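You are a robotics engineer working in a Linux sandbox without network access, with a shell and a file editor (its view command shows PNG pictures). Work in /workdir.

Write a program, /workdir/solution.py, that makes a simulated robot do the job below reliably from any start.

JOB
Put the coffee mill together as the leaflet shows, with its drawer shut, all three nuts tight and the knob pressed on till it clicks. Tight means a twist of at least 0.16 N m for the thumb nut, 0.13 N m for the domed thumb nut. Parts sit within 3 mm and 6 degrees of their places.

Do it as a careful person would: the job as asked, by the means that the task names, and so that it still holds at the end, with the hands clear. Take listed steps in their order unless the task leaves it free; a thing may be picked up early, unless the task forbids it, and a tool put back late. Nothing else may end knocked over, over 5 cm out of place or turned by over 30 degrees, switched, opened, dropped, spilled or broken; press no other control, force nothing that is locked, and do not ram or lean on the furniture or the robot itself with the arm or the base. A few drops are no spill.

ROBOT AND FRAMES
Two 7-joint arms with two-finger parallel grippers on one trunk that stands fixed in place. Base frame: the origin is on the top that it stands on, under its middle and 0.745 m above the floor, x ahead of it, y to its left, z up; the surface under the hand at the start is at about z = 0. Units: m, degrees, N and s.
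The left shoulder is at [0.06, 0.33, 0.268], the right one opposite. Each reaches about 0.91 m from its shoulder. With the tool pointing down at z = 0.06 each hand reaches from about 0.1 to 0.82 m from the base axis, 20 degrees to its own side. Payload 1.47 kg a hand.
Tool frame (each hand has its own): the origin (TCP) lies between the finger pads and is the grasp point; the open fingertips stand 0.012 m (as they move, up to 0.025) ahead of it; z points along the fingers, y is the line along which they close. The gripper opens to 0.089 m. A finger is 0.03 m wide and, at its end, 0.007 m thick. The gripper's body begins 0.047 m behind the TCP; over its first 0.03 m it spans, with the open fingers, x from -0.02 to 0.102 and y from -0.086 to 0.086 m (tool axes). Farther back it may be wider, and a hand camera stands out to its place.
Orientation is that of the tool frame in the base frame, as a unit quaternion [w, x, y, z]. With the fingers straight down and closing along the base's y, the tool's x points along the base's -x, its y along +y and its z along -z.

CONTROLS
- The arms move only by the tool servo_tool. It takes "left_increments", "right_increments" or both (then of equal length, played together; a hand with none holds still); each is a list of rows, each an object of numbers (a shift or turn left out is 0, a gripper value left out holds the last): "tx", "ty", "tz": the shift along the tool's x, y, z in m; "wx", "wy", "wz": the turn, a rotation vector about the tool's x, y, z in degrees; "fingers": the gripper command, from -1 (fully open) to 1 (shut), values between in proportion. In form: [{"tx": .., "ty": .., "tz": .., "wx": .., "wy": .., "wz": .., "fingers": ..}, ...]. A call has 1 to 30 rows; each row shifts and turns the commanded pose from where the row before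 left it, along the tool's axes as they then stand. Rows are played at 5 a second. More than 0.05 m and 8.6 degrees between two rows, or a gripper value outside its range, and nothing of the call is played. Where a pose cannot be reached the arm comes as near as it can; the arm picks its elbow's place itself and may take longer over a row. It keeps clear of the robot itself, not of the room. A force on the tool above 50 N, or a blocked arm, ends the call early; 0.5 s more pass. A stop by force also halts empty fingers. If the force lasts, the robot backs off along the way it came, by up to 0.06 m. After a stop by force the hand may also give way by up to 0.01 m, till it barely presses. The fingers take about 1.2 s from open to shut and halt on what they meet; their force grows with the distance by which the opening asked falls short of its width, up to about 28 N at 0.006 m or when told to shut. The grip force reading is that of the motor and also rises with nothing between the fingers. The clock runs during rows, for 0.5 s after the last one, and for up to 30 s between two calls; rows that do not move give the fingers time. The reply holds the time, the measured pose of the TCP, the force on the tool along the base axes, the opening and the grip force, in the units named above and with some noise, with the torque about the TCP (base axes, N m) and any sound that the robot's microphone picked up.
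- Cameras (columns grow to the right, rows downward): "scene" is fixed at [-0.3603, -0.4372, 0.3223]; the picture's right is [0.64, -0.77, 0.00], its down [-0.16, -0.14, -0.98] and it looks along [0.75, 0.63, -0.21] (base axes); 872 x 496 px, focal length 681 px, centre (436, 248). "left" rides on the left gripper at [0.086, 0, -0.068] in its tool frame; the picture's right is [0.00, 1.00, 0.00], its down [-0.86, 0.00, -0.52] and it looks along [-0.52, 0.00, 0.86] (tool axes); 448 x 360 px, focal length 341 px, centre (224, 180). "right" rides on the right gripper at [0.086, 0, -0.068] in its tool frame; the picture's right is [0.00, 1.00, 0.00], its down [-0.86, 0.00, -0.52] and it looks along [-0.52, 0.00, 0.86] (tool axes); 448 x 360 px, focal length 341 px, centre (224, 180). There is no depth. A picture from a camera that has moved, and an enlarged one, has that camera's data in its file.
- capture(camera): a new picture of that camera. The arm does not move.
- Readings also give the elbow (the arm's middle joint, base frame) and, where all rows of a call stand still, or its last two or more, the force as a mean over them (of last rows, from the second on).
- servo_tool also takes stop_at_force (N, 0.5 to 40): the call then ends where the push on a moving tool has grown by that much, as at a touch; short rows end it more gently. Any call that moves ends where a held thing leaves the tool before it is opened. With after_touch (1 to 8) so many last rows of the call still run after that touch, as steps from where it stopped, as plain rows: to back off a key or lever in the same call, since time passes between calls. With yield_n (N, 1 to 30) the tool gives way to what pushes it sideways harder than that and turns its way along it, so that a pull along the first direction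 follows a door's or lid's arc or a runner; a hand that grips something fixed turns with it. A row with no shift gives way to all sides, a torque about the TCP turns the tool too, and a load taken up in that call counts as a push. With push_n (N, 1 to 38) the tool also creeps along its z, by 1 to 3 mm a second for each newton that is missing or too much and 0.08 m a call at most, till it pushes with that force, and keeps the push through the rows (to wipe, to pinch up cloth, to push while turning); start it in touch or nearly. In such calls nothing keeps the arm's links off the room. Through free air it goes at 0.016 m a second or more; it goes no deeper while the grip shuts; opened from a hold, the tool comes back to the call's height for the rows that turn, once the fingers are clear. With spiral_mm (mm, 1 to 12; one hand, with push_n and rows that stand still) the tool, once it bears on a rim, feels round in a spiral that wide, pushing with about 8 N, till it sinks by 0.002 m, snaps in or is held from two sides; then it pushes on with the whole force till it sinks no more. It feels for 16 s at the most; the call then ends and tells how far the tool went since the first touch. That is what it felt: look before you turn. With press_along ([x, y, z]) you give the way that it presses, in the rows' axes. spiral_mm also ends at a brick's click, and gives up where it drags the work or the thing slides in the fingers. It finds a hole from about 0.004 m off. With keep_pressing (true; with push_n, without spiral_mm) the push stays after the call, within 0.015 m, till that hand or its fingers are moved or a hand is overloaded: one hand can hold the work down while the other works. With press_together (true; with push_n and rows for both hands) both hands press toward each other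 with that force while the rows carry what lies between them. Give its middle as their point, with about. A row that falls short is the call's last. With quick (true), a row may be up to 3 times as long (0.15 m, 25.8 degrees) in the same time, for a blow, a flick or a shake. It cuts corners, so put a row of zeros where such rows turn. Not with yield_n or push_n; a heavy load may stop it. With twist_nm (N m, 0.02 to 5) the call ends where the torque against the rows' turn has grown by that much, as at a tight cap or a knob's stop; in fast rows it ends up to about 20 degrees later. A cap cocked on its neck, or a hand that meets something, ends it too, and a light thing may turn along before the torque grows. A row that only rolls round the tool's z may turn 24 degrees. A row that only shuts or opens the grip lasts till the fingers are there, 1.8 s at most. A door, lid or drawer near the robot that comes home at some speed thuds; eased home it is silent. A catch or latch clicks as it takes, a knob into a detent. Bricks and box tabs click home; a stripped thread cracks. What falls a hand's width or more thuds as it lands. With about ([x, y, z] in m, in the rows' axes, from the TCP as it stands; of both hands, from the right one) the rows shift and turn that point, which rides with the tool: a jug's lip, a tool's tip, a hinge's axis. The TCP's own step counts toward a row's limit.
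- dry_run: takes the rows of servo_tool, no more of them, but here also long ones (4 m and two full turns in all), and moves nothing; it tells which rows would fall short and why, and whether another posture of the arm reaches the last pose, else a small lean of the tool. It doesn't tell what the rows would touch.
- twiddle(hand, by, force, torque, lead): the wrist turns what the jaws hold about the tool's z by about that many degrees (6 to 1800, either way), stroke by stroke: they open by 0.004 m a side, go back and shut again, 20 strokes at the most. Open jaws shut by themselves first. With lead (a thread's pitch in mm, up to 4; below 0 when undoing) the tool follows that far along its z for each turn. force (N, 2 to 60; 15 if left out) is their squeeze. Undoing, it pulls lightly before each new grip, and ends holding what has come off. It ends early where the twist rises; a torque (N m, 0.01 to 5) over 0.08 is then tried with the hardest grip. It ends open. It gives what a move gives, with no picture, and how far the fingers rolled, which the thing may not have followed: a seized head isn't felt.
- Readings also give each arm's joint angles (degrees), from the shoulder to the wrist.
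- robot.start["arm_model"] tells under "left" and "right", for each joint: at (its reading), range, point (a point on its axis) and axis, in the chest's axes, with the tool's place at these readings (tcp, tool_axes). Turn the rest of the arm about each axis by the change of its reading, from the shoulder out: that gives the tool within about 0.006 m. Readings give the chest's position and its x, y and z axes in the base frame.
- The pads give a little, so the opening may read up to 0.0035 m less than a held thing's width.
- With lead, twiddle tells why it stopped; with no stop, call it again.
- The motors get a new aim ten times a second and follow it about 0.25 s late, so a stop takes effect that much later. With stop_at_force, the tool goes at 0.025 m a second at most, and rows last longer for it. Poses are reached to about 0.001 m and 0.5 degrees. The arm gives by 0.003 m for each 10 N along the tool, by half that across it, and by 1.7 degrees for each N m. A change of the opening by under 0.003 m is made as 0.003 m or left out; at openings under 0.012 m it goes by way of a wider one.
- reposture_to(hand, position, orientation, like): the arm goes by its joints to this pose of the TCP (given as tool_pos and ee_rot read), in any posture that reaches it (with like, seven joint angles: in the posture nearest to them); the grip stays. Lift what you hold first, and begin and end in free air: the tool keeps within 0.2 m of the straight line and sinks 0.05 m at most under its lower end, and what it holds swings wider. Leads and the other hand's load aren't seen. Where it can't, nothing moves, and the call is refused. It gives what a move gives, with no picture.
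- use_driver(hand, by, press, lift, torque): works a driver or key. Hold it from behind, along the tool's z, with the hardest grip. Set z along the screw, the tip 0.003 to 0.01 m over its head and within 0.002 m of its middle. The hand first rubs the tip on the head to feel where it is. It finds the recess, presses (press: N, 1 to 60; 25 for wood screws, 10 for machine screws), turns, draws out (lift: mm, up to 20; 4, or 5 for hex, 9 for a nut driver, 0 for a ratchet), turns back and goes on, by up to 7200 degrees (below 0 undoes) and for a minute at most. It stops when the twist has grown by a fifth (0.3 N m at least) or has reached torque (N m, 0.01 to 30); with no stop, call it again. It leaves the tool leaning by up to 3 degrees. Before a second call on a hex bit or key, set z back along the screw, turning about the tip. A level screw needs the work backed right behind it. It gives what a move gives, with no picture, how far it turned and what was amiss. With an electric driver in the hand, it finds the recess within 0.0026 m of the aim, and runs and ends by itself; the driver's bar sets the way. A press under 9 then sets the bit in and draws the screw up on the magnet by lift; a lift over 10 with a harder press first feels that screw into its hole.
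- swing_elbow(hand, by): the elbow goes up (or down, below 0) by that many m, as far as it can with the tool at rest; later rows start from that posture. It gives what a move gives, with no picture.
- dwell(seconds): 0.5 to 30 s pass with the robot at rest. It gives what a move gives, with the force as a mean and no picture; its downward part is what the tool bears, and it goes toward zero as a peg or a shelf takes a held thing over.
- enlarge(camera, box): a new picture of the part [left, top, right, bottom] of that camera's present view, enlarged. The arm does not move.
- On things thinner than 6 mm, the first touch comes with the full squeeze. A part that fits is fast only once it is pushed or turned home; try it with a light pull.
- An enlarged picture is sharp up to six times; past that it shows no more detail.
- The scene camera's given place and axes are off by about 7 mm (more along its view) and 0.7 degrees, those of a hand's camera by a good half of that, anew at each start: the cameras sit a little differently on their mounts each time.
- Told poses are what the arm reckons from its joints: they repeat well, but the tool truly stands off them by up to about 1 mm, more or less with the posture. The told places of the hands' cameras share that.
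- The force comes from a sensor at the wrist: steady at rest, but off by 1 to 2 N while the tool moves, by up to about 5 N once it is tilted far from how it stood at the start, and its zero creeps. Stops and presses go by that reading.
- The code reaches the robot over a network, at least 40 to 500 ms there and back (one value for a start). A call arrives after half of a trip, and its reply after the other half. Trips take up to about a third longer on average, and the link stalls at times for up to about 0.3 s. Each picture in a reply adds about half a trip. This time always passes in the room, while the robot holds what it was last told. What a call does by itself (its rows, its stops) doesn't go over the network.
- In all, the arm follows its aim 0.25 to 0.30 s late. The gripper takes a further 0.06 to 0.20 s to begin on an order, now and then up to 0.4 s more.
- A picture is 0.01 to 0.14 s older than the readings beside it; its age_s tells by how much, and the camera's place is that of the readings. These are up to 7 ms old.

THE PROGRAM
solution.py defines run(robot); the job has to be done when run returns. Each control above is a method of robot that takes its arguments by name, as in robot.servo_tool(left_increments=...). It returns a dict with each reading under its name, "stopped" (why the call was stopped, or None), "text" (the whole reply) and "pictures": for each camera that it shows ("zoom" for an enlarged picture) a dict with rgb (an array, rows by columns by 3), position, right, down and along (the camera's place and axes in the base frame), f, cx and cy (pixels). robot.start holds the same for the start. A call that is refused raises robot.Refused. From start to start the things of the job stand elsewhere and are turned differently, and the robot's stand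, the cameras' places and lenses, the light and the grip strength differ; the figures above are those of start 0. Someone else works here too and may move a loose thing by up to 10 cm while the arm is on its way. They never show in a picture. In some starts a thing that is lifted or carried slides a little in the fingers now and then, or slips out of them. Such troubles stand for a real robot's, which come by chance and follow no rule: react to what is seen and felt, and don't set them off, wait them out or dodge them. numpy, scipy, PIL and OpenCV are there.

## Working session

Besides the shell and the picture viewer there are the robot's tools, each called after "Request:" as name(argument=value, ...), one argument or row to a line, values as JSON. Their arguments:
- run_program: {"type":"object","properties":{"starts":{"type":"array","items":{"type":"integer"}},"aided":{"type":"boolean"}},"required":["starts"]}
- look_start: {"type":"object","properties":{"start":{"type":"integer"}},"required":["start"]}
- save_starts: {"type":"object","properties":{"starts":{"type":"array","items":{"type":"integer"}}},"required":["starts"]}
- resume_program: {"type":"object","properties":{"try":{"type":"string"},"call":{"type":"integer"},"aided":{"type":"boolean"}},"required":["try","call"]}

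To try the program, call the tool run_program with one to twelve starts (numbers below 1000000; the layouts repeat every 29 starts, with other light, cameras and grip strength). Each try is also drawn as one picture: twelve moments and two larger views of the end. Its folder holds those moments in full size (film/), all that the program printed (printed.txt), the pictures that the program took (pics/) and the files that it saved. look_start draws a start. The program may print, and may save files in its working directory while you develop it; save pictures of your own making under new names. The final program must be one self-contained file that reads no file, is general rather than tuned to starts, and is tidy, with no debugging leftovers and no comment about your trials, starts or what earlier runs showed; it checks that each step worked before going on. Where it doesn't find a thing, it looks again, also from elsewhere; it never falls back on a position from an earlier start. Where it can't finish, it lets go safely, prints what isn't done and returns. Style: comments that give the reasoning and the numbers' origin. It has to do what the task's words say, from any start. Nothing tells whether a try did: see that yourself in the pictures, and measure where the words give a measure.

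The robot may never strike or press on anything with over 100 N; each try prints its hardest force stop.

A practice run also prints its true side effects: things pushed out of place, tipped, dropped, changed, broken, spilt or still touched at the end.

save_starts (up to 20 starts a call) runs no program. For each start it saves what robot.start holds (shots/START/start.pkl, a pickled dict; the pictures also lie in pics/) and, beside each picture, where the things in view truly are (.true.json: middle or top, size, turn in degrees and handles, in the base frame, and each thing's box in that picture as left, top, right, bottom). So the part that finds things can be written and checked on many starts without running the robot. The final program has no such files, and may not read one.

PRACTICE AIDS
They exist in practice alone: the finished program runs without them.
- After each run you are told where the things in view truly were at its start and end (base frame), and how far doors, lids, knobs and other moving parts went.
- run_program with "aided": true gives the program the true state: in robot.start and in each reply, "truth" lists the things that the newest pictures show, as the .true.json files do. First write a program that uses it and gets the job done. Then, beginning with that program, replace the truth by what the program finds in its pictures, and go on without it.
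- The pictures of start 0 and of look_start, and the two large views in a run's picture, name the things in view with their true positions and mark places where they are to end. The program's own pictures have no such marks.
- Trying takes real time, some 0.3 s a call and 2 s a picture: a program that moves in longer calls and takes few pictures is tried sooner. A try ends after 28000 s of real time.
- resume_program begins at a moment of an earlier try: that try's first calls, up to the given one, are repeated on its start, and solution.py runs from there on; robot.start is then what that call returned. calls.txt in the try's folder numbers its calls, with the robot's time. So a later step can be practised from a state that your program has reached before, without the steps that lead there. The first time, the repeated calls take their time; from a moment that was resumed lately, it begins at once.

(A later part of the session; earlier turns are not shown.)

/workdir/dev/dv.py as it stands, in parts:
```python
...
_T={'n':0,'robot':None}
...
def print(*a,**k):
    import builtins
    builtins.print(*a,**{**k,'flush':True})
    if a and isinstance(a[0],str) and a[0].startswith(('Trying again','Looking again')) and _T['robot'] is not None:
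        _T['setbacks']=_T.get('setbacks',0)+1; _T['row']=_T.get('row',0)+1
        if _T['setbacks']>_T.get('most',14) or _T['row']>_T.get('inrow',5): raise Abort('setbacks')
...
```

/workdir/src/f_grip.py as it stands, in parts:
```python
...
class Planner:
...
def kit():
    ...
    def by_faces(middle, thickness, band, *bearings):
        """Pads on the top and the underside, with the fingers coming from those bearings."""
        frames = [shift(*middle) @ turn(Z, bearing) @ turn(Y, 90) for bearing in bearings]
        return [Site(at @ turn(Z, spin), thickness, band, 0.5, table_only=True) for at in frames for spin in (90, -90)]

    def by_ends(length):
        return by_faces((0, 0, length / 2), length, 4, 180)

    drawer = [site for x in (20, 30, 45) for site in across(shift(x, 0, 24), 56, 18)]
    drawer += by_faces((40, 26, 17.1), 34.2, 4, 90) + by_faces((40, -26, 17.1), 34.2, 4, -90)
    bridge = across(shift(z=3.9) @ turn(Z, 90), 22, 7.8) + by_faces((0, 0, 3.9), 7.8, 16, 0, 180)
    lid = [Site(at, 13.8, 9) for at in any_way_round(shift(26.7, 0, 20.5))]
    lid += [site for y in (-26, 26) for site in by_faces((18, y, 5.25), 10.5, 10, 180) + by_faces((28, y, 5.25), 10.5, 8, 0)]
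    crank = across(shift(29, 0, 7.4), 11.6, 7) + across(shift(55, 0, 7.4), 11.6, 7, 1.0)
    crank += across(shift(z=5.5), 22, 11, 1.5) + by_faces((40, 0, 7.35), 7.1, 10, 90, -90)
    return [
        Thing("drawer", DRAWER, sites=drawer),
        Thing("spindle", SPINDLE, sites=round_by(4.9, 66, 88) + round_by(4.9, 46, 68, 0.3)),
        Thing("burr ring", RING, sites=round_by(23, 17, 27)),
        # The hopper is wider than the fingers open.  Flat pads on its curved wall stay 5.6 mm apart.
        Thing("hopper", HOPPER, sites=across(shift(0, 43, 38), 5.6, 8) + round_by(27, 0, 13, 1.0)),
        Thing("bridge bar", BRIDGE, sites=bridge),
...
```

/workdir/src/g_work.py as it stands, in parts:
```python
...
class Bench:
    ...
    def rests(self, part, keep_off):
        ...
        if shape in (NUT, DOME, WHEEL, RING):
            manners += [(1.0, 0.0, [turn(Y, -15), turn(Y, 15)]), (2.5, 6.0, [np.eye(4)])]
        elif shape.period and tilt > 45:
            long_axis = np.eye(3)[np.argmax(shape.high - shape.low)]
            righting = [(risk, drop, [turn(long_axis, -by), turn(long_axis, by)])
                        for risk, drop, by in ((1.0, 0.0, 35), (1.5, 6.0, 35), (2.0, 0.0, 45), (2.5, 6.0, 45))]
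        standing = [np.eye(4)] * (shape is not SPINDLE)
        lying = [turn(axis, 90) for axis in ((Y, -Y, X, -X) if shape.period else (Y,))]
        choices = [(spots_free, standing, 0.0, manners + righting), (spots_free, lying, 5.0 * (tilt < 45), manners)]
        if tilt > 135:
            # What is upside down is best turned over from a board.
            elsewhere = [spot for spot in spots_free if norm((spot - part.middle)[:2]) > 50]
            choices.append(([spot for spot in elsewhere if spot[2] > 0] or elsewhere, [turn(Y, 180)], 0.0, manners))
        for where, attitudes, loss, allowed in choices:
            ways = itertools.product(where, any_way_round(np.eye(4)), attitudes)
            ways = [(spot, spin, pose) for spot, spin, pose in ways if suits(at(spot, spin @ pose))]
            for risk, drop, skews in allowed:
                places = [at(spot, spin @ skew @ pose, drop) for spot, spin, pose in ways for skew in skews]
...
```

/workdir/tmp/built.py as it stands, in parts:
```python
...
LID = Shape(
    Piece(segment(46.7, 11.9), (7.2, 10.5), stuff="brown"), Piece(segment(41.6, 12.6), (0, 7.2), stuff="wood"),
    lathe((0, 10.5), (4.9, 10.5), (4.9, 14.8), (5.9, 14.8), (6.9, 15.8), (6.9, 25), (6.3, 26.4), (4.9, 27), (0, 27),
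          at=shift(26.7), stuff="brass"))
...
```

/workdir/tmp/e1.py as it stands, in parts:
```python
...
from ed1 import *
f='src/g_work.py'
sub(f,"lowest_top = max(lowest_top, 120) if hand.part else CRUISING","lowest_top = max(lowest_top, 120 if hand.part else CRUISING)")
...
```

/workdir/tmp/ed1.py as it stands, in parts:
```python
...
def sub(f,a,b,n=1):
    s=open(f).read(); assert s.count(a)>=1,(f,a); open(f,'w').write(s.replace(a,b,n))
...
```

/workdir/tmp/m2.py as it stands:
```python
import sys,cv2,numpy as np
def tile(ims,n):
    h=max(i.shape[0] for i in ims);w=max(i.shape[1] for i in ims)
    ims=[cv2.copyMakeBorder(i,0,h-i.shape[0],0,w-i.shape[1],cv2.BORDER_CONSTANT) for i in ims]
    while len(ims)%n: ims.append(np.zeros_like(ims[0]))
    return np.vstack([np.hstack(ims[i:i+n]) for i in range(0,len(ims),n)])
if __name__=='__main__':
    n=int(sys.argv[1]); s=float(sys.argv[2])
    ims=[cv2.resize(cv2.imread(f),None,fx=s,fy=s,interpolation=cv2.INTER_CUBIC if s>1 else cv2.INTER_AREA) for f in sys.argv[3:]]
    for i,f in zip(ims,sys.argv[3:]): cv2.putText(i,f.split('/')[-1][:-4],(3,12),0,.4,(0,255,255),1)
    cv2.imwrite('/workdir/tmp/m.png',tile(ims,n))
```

```bash
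cd /workdir && sed -n 330,600p src/h_job.py
```

```text
        """The fingers come down to the foot of the knurl, and turn by up to 120 degrees either way."""
        site = nut.sites[0]
        depth = site.band / 2 + (1.0 if nut.shape is NUT else -1.5)
        grip = shift(nut.pose[:3, 3]) @ site.pose @ shift(z=depth - tip_ahead(site.width))
        return [[tool @ shift(z=-STAND_OFF), tool, tool @ turn(Z, 120), tool, tool @ turn(Z, -120)]
                for tool in any_way_round(grip)]

    def screw_down(self, nut, torque, hands=None):
        """Turns the nut till the twist has risen to that torque.  If that is SNUG, it stops just short of its seat."""
        hand, way = self.begin(self.turning_ways(nut), nut.sites[0].width + 13, [nut], hands)
        pictures, = self.look_sideways(hand, [(nut.middle, 22)])
        sure, pose = self.measure(nut, pictures, (3, 3, 3, 4, 4, 0.01))
        trace("before turning", round(sure, 2), (inv(self.scene.case.pose @ nut.due) @ pose)[:3, 3], round(tilt_of(pose), 1), show=(pictures, [(nut.shape, pose)]))
        if sure < 0.4 or norm((pose - nut.pose)[:2, 3]) > 3 or tilt_of(pose) > 12:
            hand.move(hand.pose @ shift(z=-20))
            self.inspect(nut)
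            raise Setback(f"the {nut.name} isn't where it was")
        tool = shift(apply(pose, nut.shape.middle) - nut.middle) @ way[1]
        nut.pose = pose
        hand.move(tool @ shift(z=-STAND_OFF), step=15.0)
        hand.feel(tool, 5.0, 5.0)
        turns = (self.in_mill(nut) - nut.due)[2, 3] / PITCH + (2.5 if torque > SNUG else -0.6)
        sunk, stopped = 0.0, ""
        while turns > 0.1 and "torque asked" not in stopped:
            # The hand drifts by a few tenths of a mm in each turn, so it is set right after every second one.
            hand.align(shift(z=-sunk) @ tool @ turn(Z, rotvec(inv(tool) @ hand.pose)[2]))
            reply = hand.call("twiddle", hand=hand.name, by=360.0 * min(turns, 2), lead=PITCH, torque=torque)
            stopped, sunk = reply["stopped"] or "", (tool - hand.pose)[2, 3]
            turns -= 1 if stopped else 2
            trace("twiddle", reply["stopped"], (hand.pose - tool)[:3, 3], round(hand.roll(hand.pose)), hand.opening, hand.read("wrist_force"), [l for l in reply["text"].split("truth")[0].split("\n") if l.startswith(("fingers", "strokes", "sound"))], truth_of(nut.name))
        nut.pose = shift(z=-min(sunk, (self.in_mill(nut) - nut.due)[2, 3])) @ nut.pose
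        hand.move(hand.pose @ shift(z=-STAND_OFF), step=12.0)
        if torque > SNUG and "torque asked" not in stopped:
            raise Setback(f"the {nut.name} didn't get tight")
        return hand

    def tighten_nuts(self, nut):
        """A nut that is tightened alone tips the bridge up, so the first is only run down till the second is tight."""
        first, second = self.nuts
        if nut is first:
            return self.screw_down(nut, SNUG)
        self.screw_down(second, TIGHT[NUT])
        self.inspect(first, self.screw_down(first, TIGHT[NUT]))
        return self.screw_down(second, TIGHT[NUT])  # the first may have taken some of its load

    def measure_crank(self):
        """The heading of the crank on the mill.  It may have been turned any way."""
        blockers = self.scene.blockers(self.crank, self.knob if self.knob.due is not None else None)
        pictures = self.look_closer(self.crank_at(0)[:3, 3], 92, [])
        self.measure_case(pictures, self.crank, self.knob)
        poses = sorted((self.crank_at(to) for to in range(0, 360, 3)),
                       key=lambda pose: -scan(CRANK, pose, np.zeros((1, 3)), pictures, 2.0, blockers)[0])
        sure, pose = settle(CRANK, poses[:4], pictures, blockers, (3, 3, 3, 4, 4, 6))
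        trace("crank", round(sure, 2), heading((inv(self.scene.case.pose) @ pose)[:, 0]), tilt_of(pose), truth_of("crank"), show=(pictures, [(CRANK, pose)]))
        if sure < 0.35:
            raise Setback("the crank wasn't made out")
        self.crank.pose = pose
        if self.knob.due is not None:
            self.knob.pose = pose @ shift(CRANK_ARM, 0, 11)
        return heading(self.in_mill(self.crank)[:, 0])

    def point_crank(self):
        """Turns the crank to its heading with the fingers loosely astride its arm."""
        for _ in range(4):
            by = wrap(CRANK_HEADING - self.measure_crank())
            if abs(by) < 2.5:
                return
            ways = []
            for spin, total in itertools.product((0, 180), (by, by - np.copysign(360, by))):
                # The fingers have 1.2 mm of play each side, which is 1.2 degrees at their outer edges.
                arc = np.linspace(0, total + np.copysign(1.2, total), int(abs(total) / 8) + 2)
                fork = shift(41, 0, 4.5) @ turn(Z, spin) @ DOWN @ shift(z=-tip_ahead(14))
                tools = [self.crank_at(CRANK_HEADING - by + t) @ fork for t in arc]
                ways.append([tools[0] @ shift(z=-STAND_OFF), *tools])
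            hand, way = self.begin(ways, 20, [self.crank, self.knob])
            hand.align(way[0])
            hand.feel(way[1], 5.0, 5.0)
            hand.open_to(14)
            hand.servo(rows_along([hand.pose, *way[1:]]) + [{}, {}], stop_at_force=8.0)
            hand.open_to(20)
            hand.move(hand.pose @ shift(z=-STAND_OFF), step=12.0)
        raise Setback("the crank doesn't stay as it is turned")

    def holder_for(self, to):
        """The cost, the hand, its way and its opening for stopping the crank when that has this heading.

        The fingers stand astride the crank's end or, shut, in its way.  They lean far over, so that
        the other hand has room to turn.
        """
        dome = Thing("", DOME, self.crank_at(to) @ shift(z=11), self.dome.sites)
        turning, options = self.turning_ways(dome), [(np.inf, None, None, 0)]
        swept, end = [(PALM, way[1]) for way in turning[::2]], self.crank_at(to) @ shift(CRANK_ARM, 0, 7)
        for hand in self.hands:
            strain, turner, way = self.best_way(turning, 34, [self.dome, self.crank], [self.other(hand)])
            if not turner:
                continue
            other_arm = turner.joints.bones(turner.plain_posture(way[0]))
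            for bearings, depth, opening in (((0, -15, 15), 9, 18.5), ((-90, -70, -110), -10, 0)):
                tips = DOWN @ shift(z=depth - tip_ahead(opening))
                tools = [end @ turn(Z, bearing) @ turn(Y, lean) @ turn(Z, spin) @ tips
                         for bearing, lean, spin in itertools.product(bearings, (55, 66, 78), (0, 180))]
                ways = [[tool @ shift(z=-30), tool] for tool in tools if hand.keeps_from(tool, other_arm)]
                cost, _, way = self.best_way(ways, opening, [self.crank], [hand], swept)
                options.append((strain + cost, hand, way, opening))
        return min(options, key=lambda option: option[0])

    def tighten_dome(self, dome):
        """The spindle would turn along with the nut, so the other hand stops the crank."""
        cost, holder, way, opening = self.holder_for(self.measure_crank())
        if cost == np.inf:
            raise Setback("no hand can hold the crank")
        trace("holding", cost, holder.name, opening)
        self.park(self.other(holder))
        holder.open_to(opening and opening + 7)
        self.travel(holder, way[0])
        try:
            holder.align(way[0])
            holder.feel(way[1], 5.0, 5.0)
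            holder.open_to(opening)
            hand = self.screw_down(dome, TIGHT[DOME], [self.other(holder)])
        finally:
            holder.open_to(opening and opening + 7)
            holder.move(holder.pose @ shift(z=-50), step=12.0)
            self.park(holder)
        return hand

    def press_knob(self, knob):
        """Presses with the shut fingers, harder and harder, till it clicks."""
        def clicked():
            return any(sound in hand.heard for hand in self.hands for sound in ("snap", "click"))

        top = shift(knob.pose[:3, 3]) @ shift(z=KNOB.high[2]) @ DOWN @ shift(z=PAD_END - tip_ahead(0))
        ways = [[tool @ shift(z=-15), tool @ shift(z=4)] for tool in any_way_round(top)]
        hand, (_, end) = self.begin(ways, 0, [knob])
        hand.feel(end, 3.0, 2.0)
        trace("on knob", (hand.pose - top)[:3, 3], truth_of("knob"))
        for force in (14.0, 26.0, 38.0):
            hand.servo([{}] * 10, push_n=force)
            trace("pressed", force, (hand.pose - top)[:3, 3], hand.read("wrist_force"), [h.heard for h in self.hands], truth_of("knob"))
            if clicked():
                break
        # The arm gives under the push, so the first 10 mm or so of the way back only ease that.
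        hand.servo(rows_along(between(hand.pose, hand.pose @ shift(z=-STAND_OFF - 10), 6.0)) + [{}, {}])
        hand.open_to(FULL_OPEN)
        self.measure_crank()
        if not clicked():
            self.inspect(knob)
            raise Setback("the knob didn't click")

    # ---- checking ----

    def misfit(self, part):
        """How far the part is from its place: the shift of its middle in the mill's frame, and the angle."""
        pose, due, middle = self.in_mill(part), part.due, part.shape.middle
        if part in (self.crank, self.knob):
            due = turn(Z, heading(apply(pose, middle)) - heading(apply(due, middle))) @ due
        return apply(pose, middle) - apply(due, middle), apart(pose, due)[1] if part.shape.period else tilt_of(pose)

    def inspect(self, part, hand=None):
        """Makes sure by pictures that the part sits in its place.  Before it is taken off, a second look is taken."""
        scene, shape = self.scene, part.shape
        for near in ([True] if hand else []) + [False]:
            point = apply(part.pose, (-10, 0, 25)) if part is self.drawer and not near else part.middle
            if near:
                pictures = self.look_at_mill(hand, point, shape.radius + 10)
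            else:
                shots = [(point, shape.radius + 14), (point, 130)]
                pictures, wide = self.look_twice(hand or self.hand_for(point), shots, scene.blockers(part))
                self.measure_case(wide)
            due = scene.case.pose @ part.due
            found = [self.measure(part, pictures, (3, 3, 3, 4, 4, 4), start) for start in (part.pose, due)]
            if not near and max(sure for sure, _ in found) < scene.SURE and part is not self.drawer:
                heights = lowest(shape, due) + np.array([-4, 24])  # it may hang askew on a rim
                found.append(recognise(shape, point[:2], pictures, (0, 30), scene.blockers(part), heights))
            sure, pose = likeliest(found)
            part.pose = pose if sure > 0.4 else part.pose
            off, turned = self.misfit(part)
            trace("inspect", part.name, [round(f[0], 2) for f in found], off, round(turned, 1), truth_of(part.name), show=(pictures, [(shape, pose)]))
            # A crank sags by up to 6 degrees till its nut is tight.
            sag = part is self.crank and not self.dome.done
            if sure > 0.4 and norm(off) < 2.5 + 1.5 * sag and turned < 4.5 + 3.5 * sag:
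                return
        if sure <= 0.4:
            part.lose()
        elif shape not in self.finishes or norm(off[1:] if part is self.drawer else off[:2]) > 3:
            part.due = None
        raise Setback(f"the {part.name} doesn't sit right")

    def fit_part(self, part):
        """One try at a step of the leaflet.  Tells whether it is done."""
        for other in self.scene.parts:
            # Whatever has gone astray may lie in the way.
            if other.pose is None and other.missed_at is not None and other is not part:
                point, other.missed_at = other.missed_at, None
                self.look_for(other, point)
        if part.pose is None:
            self.look_for(part, self.scene.case.middle if part.missed_at is None else part.missed_at)
        if part.due is None:
            self.bring(part)
        if part.due is None:
            return False
        hand = min(self.hands, key=lambda hand: norm(hand.pose[:3, 3] - part.middle))
        self.inspect(part, self.finishes[part.shape](part) if part.shape in self.finishes else hand)
        if part in (self.dome, self.knob):
            self.point_crank()
        return True

    def assemble(self):
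        """Takes the steps in order.  If a part has come off again, it goes back to that step.

        Any error counts as a setback, be it a refused call or a fit with nothing to go by, since a hand
        may be holding a part and a fresh look may well mend it.
        """
        tries, remedy = collections.Counter(), None
        while todo := [part for part in self.scene.parts if not part.done]:
            part = todo[0]
            tries[part] += 1
            if tries[part] > TRIES:
                return
            try:
                if remedy:
                    remedy()
                remedy = None
                part.done = self.fit_part(part)
                checkpoint(self, part)
            except Exception as setback:
                trace(fault(setback))
                print(f"Trying again, as {setback}.")
                tries[part] += 4 * isinstance(setback, Lost)
                remedy = getattr(setback, "remedy", None)
            for part in self.scene.parts:
                part.done &= part.due is not None

    def stand_clear(self):
        """Sets down what is still held, and takes both hands out of the way."""
        for hand in sorted(self.hands, key=lambda hand: hand.pose[2, 3], reverse=True):
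            for step in (self.set_aside, self.put_down, self.park):
                    if hand.part or step == self.park:
                        step(hand)

    def set_aside(self, hand):
        aside, moving = self.resting_plan(self.planner(hand.part), [])
        if moving:
            self.carry(hand.part, aside, moving)

    def put_down(self, hand):
        hand.feel(shift(z=-lowest(hand.part.shape, hand.part.pose) - 3) @ hand.pose, 4.0, 5.0)
        self.let_go(hand)


def run(robot):
    job = Job(robot)
    for _ in range(3):
        try:
            job.get_bearings()
        except Exception as setback:
            trace(fault(setback))
            print(f"Looking again, as {setback}.")
        else:
            checkpoint(job, None)
            job.assemble()
            break
    job.stand_clear()
    left = [part.name for part in job.scene.parts if not part.done]
    print("Not fitted: " + ", ".join(left) + "." if left else "The mill is put together.")
```

```bash
cd /workdir && cat tmp/ed1.py && cat dev/full.py && sed -n 1,200p dev/dv.py && cat dev/mockall.sh
```

```text
import re
def sub(f,a,b,n=1):
    s=open(f).read(); assert s.count(a)>=1,(f,a); open(f,'w').write(s.replace(a,b,n))
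def between(f,a,b,new):
    s=open(f).read(); i=s.index(a); j=s.index(b,i) if b else len(s); open(f,'w').write(s[:i]+new+s[j:])
import os; os.environ['OMP_NUM_THREADS']=os.environ['OPENBLAS_NUM_THREADS']='1'
import sys,json; sys.path.insert(0,'/workdir/dev')
import dv
dv.cv2.setNumThreads(1)
def run(robot):
    cfg=json.load(open('/workdir/dev/cfg.json')); start=os.getcwd().split('start')[-1]
    dv._T.update({**cfg['all'],**cfg.get(start,{})})
    if dv._T.get('doubt'):
        hs=dv.Bench.has_slid; dv.Bench.has_slid=lambda b,h:hs(b,h) or not h.doubt
    try: dv.run(dv.Counted(robot))
    except dv.Abort as e: print('ABORT',e)
    print('real',round(dv.time.time()-dv._T['t0']),'cpu',round(dv.time.process_time()))
"""dev helpers: loads src pieces into one namespace"""
import glob,pickle,sys,json,time,os
_ns=globals()
for _f in sorted(glob.glob('/workdir/src/*.py')):
    exec(compile(open(_f).read(),_f,'exec'),_ns)
sys.path.insert(0,'/workdir/tmp')
from m2 import tile
np.set_printoptions(precision=2,suppress=True,linewidth=170)
def toolpose(s,h):
    q=s[h+'_ee_rot']; T=shift(np.array(s[h+'_tool_pos'])*1000); T[:3,:3]=Rotation.from_quat([*q[1:],q[0]]).as_matrix(); return T
def overlay(pic,items,k=2,flip=True,most=900,gain=1.0,crop=None):
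    im=cv2.resize(np.clip(pic.rgb[:,:,::-1]*gain,0,255).astype(np.uint8),None,fx=k,fy=k,interpolation=cv2.INTER_CUBIC)
    for sh,po in items:
        _,px,_=outline(sh,po,pic,most)
        for u,v in px: 
            a,b=int(round((u+.5)*k-.5)),int(round((v+.5)*k-.5))
            a,b=min(max(a,1),im.shape[1]-1),min(max(b,0),im.shape[0]-1); im[b,a]=(0,255,0)
            if k>1.4: im[b,a-1]=(0,255,0)
    if crop is not None:
        c=pic.project(crop[0])*k; r=int(crop[1]*pic.scale(crop[0])*k)
        im=cv2.resize(cv2.getRectSubPix(im,(2*r,2*r),(float(c[0]),float(c[1]))),(crop[2],crop[2]),interpolation=cv2.INTER_AREA)
    return im[::-1,::-1].copy() if flip else im
def show(ims,n,f='/workdir/tmp/m.png'): cv2.imwrite(f,tile(list(ims),n))
def label(im,t):
    for i,l in enumerate(str(t).split('\n')): cv2.putText(im,l,(3,13+14*i),0,.42,(0,255,255),1)
    return im
from scipy.spatial import cKDTree
def shapefit(make,P,groups,free=None,reaches=(3,2,1.2,.8,.6,.5,.4),mounts=None,slack=(10,10,10,20,20,20),cell=.5,most=700,verbose=True,psig=3):
    """groups: list of [pose, pictures, (slack)]; mounts: dict key->4x4 to be refined (pictures have .key)"""
    P=dict(P); free=list(P) if free is None else free; keys=list(mounts or {})
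    ng=len(groups); n=len(free)+6*ng+6*len(keys)
    firsts=[g[0].copy() for g in groups]
    for reach in reaches:
        S=Shape(*make(P),cell=cell)
        L0=np.concatenate([p.lines() for p in make(P)])
        cnt=np.ceil(norm(L0[:,1]-L0[:,0],axis=1)/(2.5*cell)).astype(int); sh=np.concatenate([(np.arange(k)+.5)/k for k in cnt])[:,None]
        def dense(L): L=np.repeat(L,cnt,0); return L[:,0]+sh*(L[:,1]-L[:,0])
        D0=dense(L0); tree=cKDTree(D0); dD=[]
        for k in free:
            L1=np.concatenate([p.lines() for p in make({**P,k:P[k]+.001})]); dD.append((dense(L1)-D0)/.001)
        R,O,W=[],[],[]
        prior=np.zeros(n); pull=np.zeros(n); prior[:len(free)]=1/psig**2
        for gi,g in enumerate(groups):
            pose,pics=g[:2]; mid=apply(pose,S.middle); o=len(free)+6*gi
            prior[o:o+6]=1/np.array(g[2] if len(g)>2 else slack,float)**2
            pull[o:o+6]=prior[o:o+6]*np.r_[apply(firsts[gi],S.middle)-mid,rotvec(firsts[gi]@inv(pose))]
            for p in pics:
                x,d,off,c=match(S,pose,p,reach,most)
                if not len(x): continue
                r=np.zeros((len(x),n)); idx=tree.query(apply(inv(pose),x))[1]
                for j in range(len(free)): r[:,j]=((dD[j][idx]@pose[:3,:3].T)*d).sum(1)
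                r[:,o:o+6]=motion_rows(x,d,mid)
                if keys:
                    m=len(free)+6*ng+6*keys.index(p.key); A=p.pose[:3,:3]
                    r[:,m:m+6]=-motion_rows((x-p.eye)@A,d@A,np.zeros(3))
                R.append(r);O.append(off);W.append(c)
        prior[len(free)+6*ng:]=np.tile([1/25]*3+[1]*3,len(keys))
        R,O,W=map(np.concatenate,(R,O,W))
        st=solve(R,O,W/(2*reach)**2,np.diag(prior),pull,.4*reach)
        for j,k in enumerate(free): P[k]+=st[j]
        for gi,g in enumerate(groups):
            s=st[len(free)+6*gi:][:6]; g[0]=shift(s[:3])@spun(g[0],apply(g[0],S.middle),s[3:])
        for ki,k in enumerate(keys):
            s=st[len(free)+6*ng+6*ki:][:6]; mounts[k]=mounts[k]@shift(s[:3])@turn(s[3:])
        if keys:
            for g in groups:
                for p in g[1]: p.set_mount(mounts[p.key])
    if verbose:
        print({k:round(float(v),2) for k,v in P.items()}); e=np.abs(O-R@st)
        print('median resid',np.median(e[W>.5]).round(3),'clear',W.mean().round(2))
        for g in groups: print(' pose',g[0][:3,3],rotvec(g[0]))
        for k in keys: print(' mount',k,mounts[k][:3,3],rotvec(mounts[k]))
    return P,Shape(*make(P),cell=cell)

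def load(run,mounts=None):
    L=pickle.load(open(f'/workdir/runs/{run}/log.pkl','rb')); out=[]
    for e in L:
        t=dict(rgb=cv2.imdecode(e['rgb'],1),f=e['f'],cx=e['centre'][0]+.5,cy=e['centre'][1]+.5,position=e['told'][:3,3]/1000,right=e['told'][:3,0],down=e['told'][:3,1],along=e['told'][:3,2])
        p=Picture(t,e['tool'],(mounts or {}).get(e['hand'],np.eye(4)),fingers(e['tool'],e['opening'])); p.name,p.key,p.opening,p.c=e['name'],e['hand'],e['opening'],e.get('c'); out.append(p)
    return out
def truth(s):
    T={}
    for f in glob.glob(f'/workdir/shots/{s%29}/pics/*.true.json'):
        for t in json.load(open(f))['things']: T[t['name'],tuple(t['centre'])]=t
    return list(T.values())
RUNS=sorted(d.split('/')[-2] for d in glob.glob('/workdir/runs/009*/log.pkl')+glob.glob('/workdir/runs/010*/log.pkl'))
NAMES={'grounds drawer':DRAWER,'burr spindle':SPINDLE,'burr ring':RING,'copper hopper':HOPPER,'bridge bar':BRIDGE,'half lid':LID,'notched wheel':WHEEL,'mill crank':CRANK,'thumb nut':NUT,'crank knob':KNOB,'domed thumb nut':DOME}
def tilt(T): return angle(T[:3,2],Z)
_T={'n':0,'robot':None}
def trace(*a,show=None):
    rb=_T['robot']; tag=''
    if show is not None and rb is not None:
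        _T['n']+=1; tag=f"[v{_T['n']}]"
        ims=[overlay(p,show[1],1,most=350) for p in show[0]]; cv2.imwrite(f"v{_T['n']}.jpg",tile(ims,len(ims)))
    print(f"#{rb.n}" if rb else '',*[round(float(x),2) if isinstance(x,(float,np.floating)) else np.round(x,1) if isinstance(x,np.ndarray) else x for x in a],tag,flush=True)
class Abort(BaseException): pass
def fault(e):
    import traceback
    return '' if isinstance(e,Setback) else 'FAULT '+traceback.format_exc()
def print(*a,**k):
    import builtins
    builtins.print(*a,**{**k,'flush':True})
    if a and isinstance(a[0],str) and a[0].startswith(('Trying again','Looking again')) and _T['robot'] is not None:
        _T['setbacks']=_T.get('setbacks',0)+1; _T['row']=_T.get('row',0)+1
        if _T['setbacks']>_T.get('most',14) or _T['row']>_T.get('inrow',5): raise Abort('setbacks')
class Counted:
    def __init__(s,robot,n=0): s._r=robot; s.n=n; s.start=robot.start; s.Refused=robot.Refused; _T['robot']=s; s.last=s.truth=None
    def __getattr__(s,k):
        f=getattr(s._r,k)
        def g(**kw):
            if time.time()-_T['t0']>_T.get('limit',4500): raise Abort('real time')
            s.n+=1; a={x:(f'{len(y)} rows' if x.endswith('increments') else y) for x,y in kw.items()}
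            try: s.last=r=f(**kw)
            except s.Refused as e:
                open('log.txt','a').write(f'#{s.n} {k} {a} REFUSED {e}\n'); raise
            if r.get('truth'): s.truth={i:x for i,x in enumerate(r['truth'])}
            t=r.get('text',''); t=t[:t.find('truth')] if 'truth' in t else t
            open('log.txt','a').write(f'#{s.n} {k} {a} stopped={r.get("stopped")} | '+t.replace('\n',' | ')+'\n'); return r
        return g
def save(b,name):
    sc=b.scene; kind=lambda t:[k for k in('BOARD','HOLDER','BATTENS') if _ns[k] is t.shape][0]
    st=dict(done=[p.done for p in sc.parts],arm_model=_T['robot'].start['arm_model'],wide={k:_T['robot'].start['pictures'][k] for k in('left','right')},parts=[(p.pose,p.due) for p in sc.parts],case=sc.case.pose,leaflet=sc.leaflet.pose,boards=[(kind(t),t.pose) for t in sc.boards],bare=sc.bare,
      hands=[{k:(sc.parts.index(v) if k=='part' and v else v) for k,v in vars(h).items() if k not in('robot','readings','joints')} for h in b.hands],readings={k:v for k,v in b.hands[0].readings.items() if k!='pictures'})
    b.hands[0].servo([{}]); n=_T['robot'].n
    pickle.dump(st,open(f'state_{name}.pkl','wb')); print(f'=== saved {name} at call {n}  t={b.hands[0].readings["t"]} cpu={time.process_time():.0f}',flush=True)
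def restore(robot,path,cls,start):
    st=pickle.load(open(path,'rb')); s0=pickle.load(open(f'/workdir/shots/{start%29}/start.pkl','rb'))
    robot.start={**s0,**st['readings'],**{k:v for k,v in robot.start.items() if k!='pictures' and v is not None}}; robot.start['pictures']=st.get('wide') or s0['pictures']
    if 'arm_model' in st: robot.start['arm_model']=st['arm_model']
    b=cls(robot); sc=b.scene
    for p,d in zip(sc.parts,st.get('done',())): p.done=d
    for p,(T,f) in zip(sc.parts,st['parts']): p.pose,p.due=T,(None if f is False else f)
    sc.case.pose,sc.leaflet.pose,sc.bare=st['case'],st['leaflet'],st['bare']; sc.boards=[Thing(k,_ns[k],T) for k,T in st['boards']]
    sc.find_heaps()
    for h,d in zip(b.hands,st['hands']):
        vars(h).update(d); h.part=sc.parts[d['part']] if d['part'] is not None else None
    return b
def report(b):
    for p in b.scene.parts: print(p.name,'MISSING' if p.pose is None else (p.middle.round().tolist(),round(tilt_of(p.pose))),end='; ')
    print([ (t.pose[:2,3].round().tolist(),t.shape is HOLDER) for t in b.scene.boards[1::2]],None if b.scene.leaflet.pose is None else b.scene.leaflet.pose[:2,3])
def runpic(f,mount=np.eye(4),opening=FULL_OPEN,wood=None):
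    j=json.load(open(f[:-4]+'.json')); j['rgb']=cv2.imread(f)[:,:,::-1].copy()
    p=Picture(j,None,mount,(),wood); p.tool=p.told@inv(CAMERA); p.blockers=fingers(p.tool,opening); p.file=f; return p
def runsurvey(run,state='found'):
    st=pickle.load(open(f'/workdir/runs/{run}/state_{state}.pkl','rb')); P=[]
    for h in st['hands']:
        P+=[runpic(f,h['mount'],wood=h['wood']) for f in sorted(glob.glob(f'/workdir/runs/{run}/pics/*_{h["name"]}.png'))[1:9]]
    return P,st
def logpics(run):
    """pictures of a run with call number, hand and opening, matched to log.txt"""
    d=glob.glob(f'/workdir/runs/{run}*')[0]; import re
    files=[f for f in sorted(glob.glob(d+'/pics/*.png'),key=lambda f:int(os.path.basename(f).split('_')[0])) if not os.path.basename(f).startswith('000')]
    ev=[]; op={'left':FULL_OPEN,'right':FULL_OPEN}
    for l in open(d+'/log.txt'):
        for h in op:
            m=re.search(h+r'_gripper_width: ([-0-9.]+)',l)
            if m: op[h]=float(np.clip(1000*float(m.group(1)),0,FULL_OPEN))
        m=re.match(r"#(\d+) (capture|enlarge) \{'camera': '(\w+)'",l)
        if m and 'REFUSED' not in l: ev.append((int(m.group(1)),m.group(3),op.get(m.group(3))))
    return {n:(f,h,o) for (n,h,o),f in zip(ev,files[-len(ev):])}
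def getpics(run,calls,st):
    L=logpics(run); H={h['name']:h for h in st['hands']}; out=[]
    for n in calls:
        if n in L:
            f,h,o=L[n]; p=runpic(f,H[h]['mount'],o,H[h]['wood']); p.key=h; p.n=n; p.f0=p.f; out.append(p)
    return out

def truth_of(name):
    rb=_T['robot']; out=[]
    for t in (getattr(rb,'truth',None) or {}).values():
        if name.split()[-1] in t['name'] or 'case' in t['name']: out.append((t['name'].split()[-1],[round(1000*x) for x in t['centre']],t.get('yaw',t.get('turn'))))
    return out

class Skipped(Thing):
    done=property(lambda s:True,lambda s,v:None)
def checkpoint(b,part):
    if _T['robot'] is None: return
    import resource
    if part is None:
        report(b)
        for p in b.scene.parts:
            if p.name in _T.get('skip',()): p.__class__=Skipped
    if part is None or part.done:
        _T['row']=0
        save(b,'found' if part is None else f's{b.scene.parts.index(part)}'); print('real',round(time.time()-_T.setdefault('t0',time.time())),'MB',resource.getrusage(0).ru_maxrss//1024,flush=True)
        if _T.get('until','')==(part.name if part else 'found'): raise Abort('as planned')
_T['t0']=time.time()
#!/bin/bash
cd /workdir
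R=${@:-$(ls -d runs/02[5-9]_start*/state_found.pkl | cut -d/ -f2)}
echo $R | tr ' ' '\n' | xargs -P2 -I{} sh -c 'timeout 500 python3 dev/mock.py {} > tmp/mk/{}.txt 2>&1'
for r in $R; do cut -c1-700 tmp/mk/$r.txt; done
```

```bash
cd /workdir && python3 - <<'E'
import sys; sys.path.insert(0,'tmp')
from ed1 import *
sub('src/f_grip.py','''    lid += [site for y in (-26, 26) for site in by_faces((18, y, 5.25), 10.5, 10, 180) + by_faces((28, y, 5.25), 10.5, 8, 0)]
''','''    for y in (-26, 26):
        lid += by_faces((18, y, 5.25), 10.5, 10, 180) + by_faces((28, y, 5.25), 10.5, 8, 0)
''')
sub('src/g_work.py','''        choices = [(spots_free, standing, 0.0, manners + righting), (spots_free, lying, 5.0 * (tilt < 45), manners)]
''','''        wobbly = tilt < 45 or shape is LID  # nothing is gained by laying it on its side, or it would hardly stay so
        choices = [(spots_free, standing, 0.0, manners + righting), (spots_free, lying, 5.0 * wobbly, manners)]
''')
sub('src/g_work.py',"wobbly = tilt < 45 or shape is LID  # nothing is gained by laying it on its side, or it would hardly stay so","vain = tilt < 45 or shape is LID  # on its side it would be no better off, or would hardly stay so")
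sub('src/g_work.py',"5.0 * wobbly","5.0 * vain")
# dev: trace to a file on the robot
sub('dev/dv.py','''    print(f"#{rb.n}" if rb else '',*[round(float(x),2) if isinstance(x,(float,np.floating)) else np.round(x,1) if isinstance(x,np.ndarray) else x for x in a],tag,flush=True)
''','''    print(f"#{rb.n}" if rb else '',*[round(float(x),2) if isinstance(x,(float,np.floating)) else np.round(x,1) if isinstance(x,np.ndarray) else x for x in a],tag,flush=True,quiet=True)
''')
sub('dev/dv.py','''def print(*a,**k):
    import builtins
    builtins.print(*a,**{**k,'flush':True})
''','''def print(*a,quiet=False,**k):
    import builtins
    if _T.get('file'):
        with open('trace.txt','a') as f: builtins.print(*a,**{**k,'file':f})
    if not(_T.get('file') and (quiet or a and str(a[0]).startswith(('===','real')))): builtins.print(*a,**{**k,'flush':True})
''')
E
echo '{"all":{"limit":7500,"inrow":7,"most":20,"file":1}}' > dev/cfg.json
python3 dev/lint.py x; grep -n "_T\[" dev/mock.py | head; cat dev/mock.py | head -150
```

```text
2739 lines
"""kinematic mock: runs the job on a found state without the simulator. usage: mock.py RUN [state]"""
import os; os.environ['OMP_NUM_THREADS']=os.environ['OPENBLAS_NUM_THREADS']='1'
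import sys; sys.path.insert(0,'/workdir/dev')
import dv
from dv import *
class Refused(Exception): pass
class Mock:
    Refused=Refused
    def __init__(s): s.start={}; s.n=0; s.worst={}
    def attach(s,b):
        s.b=b; s.q={h.name:h.read('joint angles') for h in b.hands}; s.T={h.name:h.reckoned for h in b.hands}; s.w={h.name:h.opening for h in b.hands}; s.H={h.name:h for h in b.hands}; s.stop=0
        for h in b.hands: h.error=np.zeros(3),np.zeros(3)
    def reply(s,stopped=None,text=''):
        r={'stopped':stopped,'text':text}; s.n+=1
        for k,T in s.T.items(): r.update({k+'_tool_pos':T[:3,3]/1000,k+'_ee_rot':np.roll(Rotation.from_matrix(T[:3,:3]).as_quat(),1),k+'_joint angles':s.q[k],k+'_gripper_width':s.w[k]/1000,k+'_wrist_force':np.zeros(3)})
        return r
    def watch(s,k,q):
        h=s.H[k]; bones=h.joints.bones(q)[:-4]; sc=s.b.scene
        g=gap(bones,[x for x in sc.solids(h.part) if x[0] not in(FOOT,ARM_BASE)],90)
        o=s.b.other(h); d=KDTree(o.joints.bones(s.q[o.name])).query(h.joints.bones(q))[0].min()
        for key,v in(('room',g),('arms',d)):
            if v<s.worst.get(key,(1e9,))[0]: s.worst[key]=(round(v),k,s.step)+((q.round().tolist(),[f.name for f in __import__('traceback').extract_stack()[-9:-3]]) if v<65 else ())
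    def play(s,k,rows,dry=False):
        T,q=s.T[k],s.q[k]
        for i,r in enumerate(rows):
            N=T@shift(*[1000*r.get(a,0) for a in('tx','ty','tz')])@turn([r.get(a,0) for a in('wx','wy','wz')])
            for P in (between(T,N,30)[1:] if apart(T,N)>(1e-6,1e-6) else []):
                q2=s.H[k].joints.solve(P,q)
                if q2 is None:
                    if not dry: print('   SHORT',k,P[:3,3],q,[f.name for f in __import__('traceback').extract_stack()[-8:-4]]); s.T[k],s.q[k]=T,q
                    return False
                q=q2
            T=N
            if not dry:
                if 'fingers' in r: s.w[k]=max(FULL_OPEN*(1-r['fingers'])/2,s.stop if r['fingers']>.9 else 0)
                if i%3==0: s.watch(k,q)
        if not dry: s.T[k],s.q[k]=T,q
        return True
    def servo_tool(s,push_n=None,**kw):
        k='left' if 'left_increments' in kw else 'right'
        return s.reply(None if s.play(k,kw[k+'_increments']) else 'short','heard: snap' if push_n else '')
    def dry_run(s,**kw):
        k='left' if 'left_increments' in kw else 'right'
        return {'text':'ok' if s.play(k,kw[k+'_increments'],True) else 'fall short'}
    def reposture_to(s,hand,position,orientation,like):
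        a,c=s.q[hand],np.array(like)
        for t in np.linspace(0,1,8): s.watch(hand,a+t*(c-a))
        s.q[hand]=c; s.T[hand]=s.H[hand].joints.forward(c); return s.reply()
    def twiddle(s,hand,by,lead,torque):
        s.play(hand,[{'tz':by/360000*lead}]); return s.reply('torque asked' if torque>SNUG and s.b.nut_low(s.T[hand]) else None)
class Pic:
    def __init__(s,T): s.eye=(T@CAMERA)[:3,3]; s.blockers=[]
Hand.look=lambda h,*a:Pic(h.pose)
dv.fit=lambda shape,pose,*a,**k:pose
dv.agreement=lambda *a,**k:.8
dv.levelled=lambda shape,pose,*a:pose
Bench.see_in_hand=lambda b,h,near,**k:(.8,near)
dv.scan=lambda shape,pose,shifts,*a,**k:-norm(shifts,axis=1)-1000*(apart(pose,R.b.scene.parts[[p.shape for p in R.b.scene.parts].index(shape)].pose)[1]>99)
if os.environ.get('DOUBT'):
    Bench.has_slid=lambda b,h:True
    _lt=Bench.look_twice
    def lt(b,hand,shots,blockers,watching=False):
        r=_lt(b,hand,shots,blockers,watching)
        if watching:
            p=b.other(hand).part; P=apply(p.pose,p.shape.skin[:60])
            vis=[round(1-np.any([s.hides(apply(inv(at),P),apply(inv(at),q.eye)) for s,at in blockers],axis=0).mean(),1) for q in r[0]]
            R.vis=getattr(R,'vis',[])+[f"{p.name.split()[-1]} {vis[0]}/{vis[1]} {angle(r[0][0].eye-p.middle,r[0][1].eye-p.middle):.0f}"]
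        return r
    Bench.look_twice=lt
_pick=Bench.pick
def pick(b,part,plan):
    R.stop=plan.width
    try: _pick(b,part,plan)
    finally: R.stop=0
Bench.pick=pick
def lower(b,h,seat,i):
    for st in(*seat.way[-3 if h.part.shape is DRAWER else -2:],None): h.move(seat.pose(i,st)@inv(h.hold))
Bench.lower=lower; Job.slide_in=lower
_C={}
def settled(shape,d):
    """the downward direction in the part's frame after it has tipped to rest"""
    if shape not in _C:
        P=lattice(1.0,*zip(shape.low,shape.high)); P=P[shape.exact(P)<0]
        solid=[p for p in shape.pieces if not p.hole]; near=np.argmin([p.distance(P) for p in solid],axis=0)
        w=np.array([3 if p.stuff=='brass' else 1 for p in solid])[near]; com=(P*w[:,None]).sum(0)/w.sum()*[bool(shape.period),0,1]
        _C[shape]=shape.points[ConvexHull(shape.points).vertices]-com
    V=_C[shape]; rng=np.random.default_rng(0)
    for step in np.geomspace(.05,.003,400):
        D=unit(d+step*rng.normal(size=(40,3)))
        if not shape.period:
            r=unit(d*[1,1,0]) if norm(d[:2])>1e-6 else X; D=unit(np.outer(D@r,r)+D*Z)
        D=np.vstack([d,D]); d=D[(D@V.T).max(1).argmin()]
    return d
def tipped(shape,T):
    d=settled(shape,-T[2,:3]); d=-Z if angle(d,-Z)<2 else d
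    return spun(T,apply(T,shape.middle),swing(T[:3,:3]@d,-Z))
def look_again(b,t):
    b.look_closer(t.middle,t.shape.radius+22); t.pose=tipped(t.shape,t.pose); out.append(f'rests {tilt_of(t.pose):.0f}')
    for _ in range(5): t.pose=shift(z=-2)@t.pose; T=b.scene.rested(t.shape,t.pose); t.pose,stop=T,T is not t.pose; 
    P=apply(t.pose,t.shape.points); on=any(bd.shape is BOARD and bd.shape.exact(apply(inv(bd.pose),[[*t.middle[:2],5]]))[0]<0 for bd in b.scene.boards)
    t.pose=shift(z=on*BOARD_TOP-P[:,2].min())@t.pose
Bench.look_again=look_again
def look_for(b,t,p): t.pose=KEEP[t]
Bench.look_for=look_for
_lose=Thing.lose; KEEP={}
def lose(t): KEEP[t]=t.pose; _lose(t)
Thing.lose=lose
def square(b):
    b.look_closer(apply(b.spindle.pose,SQUARE.middle),14); b.sq=getattr(b,'sq',0)+1; return 30 if b.sq==1 else 0
Job.measure_square=square
def crank(b):
    b.look_closer(b.crank_at(0)[:3,3],92,[])
    if getattr(b,'pointing',0): b.crank.pose=b.crank_at(CRANK_HEADING+(8 if b.pointing==1 else 0)); b.pointing+=1
    if b.knob.due is not None: b.knob.pose=b.crank.pose@shift(CRANK_ARM,0,11)
    return heading(b.in_mill(b.crank)[:,0])
Job.measure_crank=crank
_pc=Job.point_crank
def pc(b): b.pointing=1; _pc(b); b.pointing=0
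Job.point_crank=pc
Job.nut_low=lambda b,T:any(n.due is not None and norm((n.pose-T)[:2,3])<5 and T[2,3]<(b.scene.case.pose@n.due)[2,3]+n.sites[0].pose[2,3]-n.sites[0].band/2+tip_ahead(n.sites[0].width)+1.5 for n in(*b.nuts,b.dome))
out=[]
def trace(*a,show=None):
    if a[0] in('plan','setting down','making room','nudge','to seat','holding'): out.append(' '.join(str(round(x,1) if isinstance(x,float) else np.round(x) if isinstance(x,np.ndarray) else x) for x in (a[:8] if a[0]=='plan' and a[1]=='drawer' else a[:6] if a[0]=='plan' else a)))
def checkpoint(b,part):
    R.step=part.name
    if part.done:
        t=time.process_time(); line=' | '.join(out); out.clear()
        if len(sys.argv)>3 or 'down' in line or 'room' in line or 'nudge' in line or 'Trying' in line or t-R.t>18 or part.name=='drawer' or any(float(x)>6 for x in re.findall(r'(?:left|right|holding) (\d+\.\d)',line)): print('  ',f'[{t-R.t:.0f}s]',line)
        R.t=t
_tr=Bench.travel
def travel(b,hand,goal):
    try: return _tr(b,hand,goal)
    except Setback:
        if os.environ.get('WHY'):
            pts,sol=hand.points(),b.round_about(hand); nm=lambda s:[k for k,v in vars(dv).items() if v is s][:1] or 'heap'
            def worst(T): return min((round(float(gap(apply(T,pts)+500*Z,[(s,shift(z=500)@p)])),1),str(nm(s))) for s,p in sol),round(apply(T,pts)[:,2].min(),1)
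            print('NOWAY',hand.name,hand.part and hand.part.name,hand.pose[:3,3],round(angle(hand.pose[:3,2],-Z)),worst(hand.pose),'->',goal[:3,3],round(angle(goal[:3,2],-Z)),worst(goal),hand.read('joint angles'),[f.name for f in __import__('traceback').extract_stack()[-5:-1]])
            for up,post in b.routes(hand,goal,lambda p:True):
                over=hand.joints.forward(post[-1])
                ac=np.vstack([np.linspace(a,c,int(norm(c-a)/4)+2) for a,c in zip(post,post[1:])])
                print('   ',round(up[2,3]),len(post),'up',min(map(worst,between(hand.pose,up,18))),'across',min(worst(hand.joints.forward(q)) for q in ac),'down',min(map(worst,between(over,goal,18))),all(hand.keeps_off(q,sol) for q in ac[1:-1]))
            os._exit(0)
        raise
Bench.travel=travel
import re,builtins
def pr(*a,**k):
    out.append(' '.join(map(str,a))); R.bad=getattr(R,'bad',0)+1
    if R.bad>3: print('   STUCK',R.step,' | '.join(out)[:900]); os._exit(0)
dv.trace,dv.checkpoint,dv.print=trace,checkpoint,pr
import functools,faulthandler; faulthandler.dump_traceback_later(int(os.environ.get('FH',280)),exit=True)
```

```bash
cd /workdir && time FH=400 dev/mockall.sh 033_start70 035_start99 037_start125 037_start140
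```

```text
033_start70
   [54s] setting down [158. 583.   0.] 0.0 None | plan drawer left 0.4 tilt 14 grip [28.  0. 30.] | rests 0 | to seat drawer 5.8 tilt 30 | plan drawer left 5.8 tilt 30 grip [28.  0. 46.]
   [4s] to seat domed nut 2.7 tilt 0 | plan domed nut right 2.7 tilt 0 | holding 2.0 right 18.5
   [6s] setting down [219. -29.  24.] 90.0 7.5 | plan knob left 0.9 tilt 15 | rests 84 | to seat knob 2.8 tilt 45 | plan knob right 2.8 tilt 39
   -> done calls 546 cpu 110 {'room': (90, 'right', 'start'), 'arms': (203, 'left', 'crank')}
035_start99
   [55s] setting down [158. 583.   0.] 0.0 None | plan drawer left 0.4 tilt 15 grip [28.  0. 30.] | rests 0 | to seat drawer 5.8 tilt 30 | plan drawer left 5.8 tilt 30 grip [28.  0. 46.]
   [4s] to seat domed nut 2.7 tilt 0 | plan domed nut right 2.7 tilt 0 | holding 2.0 right 18.5
   [6s] setting down [219.   3.  24.] 90.0 7.6 | plan knob left 0.9 tilt 15 | rests 84 | to seat knob 2.9 tilt 45 | plan knob right 2.9 tilt 39
   -> done calls 548 cpu 110 {'room': (90, 'right', 'start'), 'arms': (203, 'left', 'crank')}
037_start125
   SHORT left [208.11 140.66  72.  ] [ 59.96 -27.44   0.23 175.22 -28.74  27.58 -94.8 ] ['carry', 'hover', 'look_sideways', 'move']
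   SHORT left [208.11 140.66  72.  ] [ 59.96 -27.44   0.23 175.22 -28.74  27.59 -94.8 ] ['carry', 'hover', 'look_sideways', 'move']
   SHORT left [208.11 140.66  72.  ] [ 59.97 -27.44   0.23 175.22 -28.74  27.59 -94.8 ] ['carry', 'hover', 'look_sideways', 'move']
   SHORT left [267.25 304.8   90.89] [  5.23 -39.9    0.13 175.18   0.12  44.73 110.25] ['pick', 'pick', 'look_sideways', 'move']
   STUCK drawer to seat drawer 0.4 tilt 15 | plan drawer left 0.4 tilt 15 grip [28.  0. 30.] | Trying again, as the left arm didn't get there (short). | to seat drawer 2.2 tilt 15 | Trying again, as the left arm didn't get there (short). | to seat drawer 4.2 tilt 15 | Trying again, as the left arm didn't get there (short). | setting down [321. 298.  10.] 0.0 6.2 | rests 0 | to seat drawer 0.1 tilt 0 | plan drawer left 0.1 tilt 0 grip [20. -0. 26.] | Trying again, as the left arm didn't get there (short).
037_start140
   SHORT left [258.64 397.15  96.06] [-17.42 -40.51  -0.05 174.45  -0.05  46.08  75.05] ['pick', 'pick', 'look_sideways', 'move']
   [6s] to seat drawer 0.4 tilt 0 | plan drawer left 0.4 tilt 0 grip [30. -0. 31.] | Trying again, as the left arm didn't get there (short). | to seat drawer 0.8 tilt 0 | plan drawer left 0.8 tilt 0 grip [30.  0. 26.]
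   [18s] to seat burr ring 3.4 tilt 30 | plan burr ring left 3.4 tilt 30
   SHORT right [ 203.63 -181.34   93.65] [ 45.01 -37.03   0.04 174.11   0.03  42.93  97.55] ['pick', 'pick', 'look_sideways', 'move']
   [7s] to seat crank 1.9 tilt 0 | plan crank right 1.9 tilt 0 | Trying again, as the right arm didn't get there (short). | to seat crank 2.4 tilt 0 | plan crank left 2.4 tilt 0
   [17s] setting down [ 436. -210.   20.] 90.0 6.8 | plan domed nut right 1.6 tilt 0 | rests 90 | to seat domed nut 4.3 tilt 30 | plan domed nut left 4.3 tilt 60 | holding 2.2 right 18.5
   [6s] setting down [ 270. -124.   24.] 90.0 7.3 | plan knob right 1.5 tilt 30 | rests 84 | to seat knob 2.9 tilt 45 | plan knob right 2.9 tilt 39
   -> done calls 561 cpu 90 {'room': (66, 'left', 'domed nut'), 'arms': (203, 'left', 'domed nut')}
real	3m42.301s
user	5m15.502s
sys	0m1.999s
```

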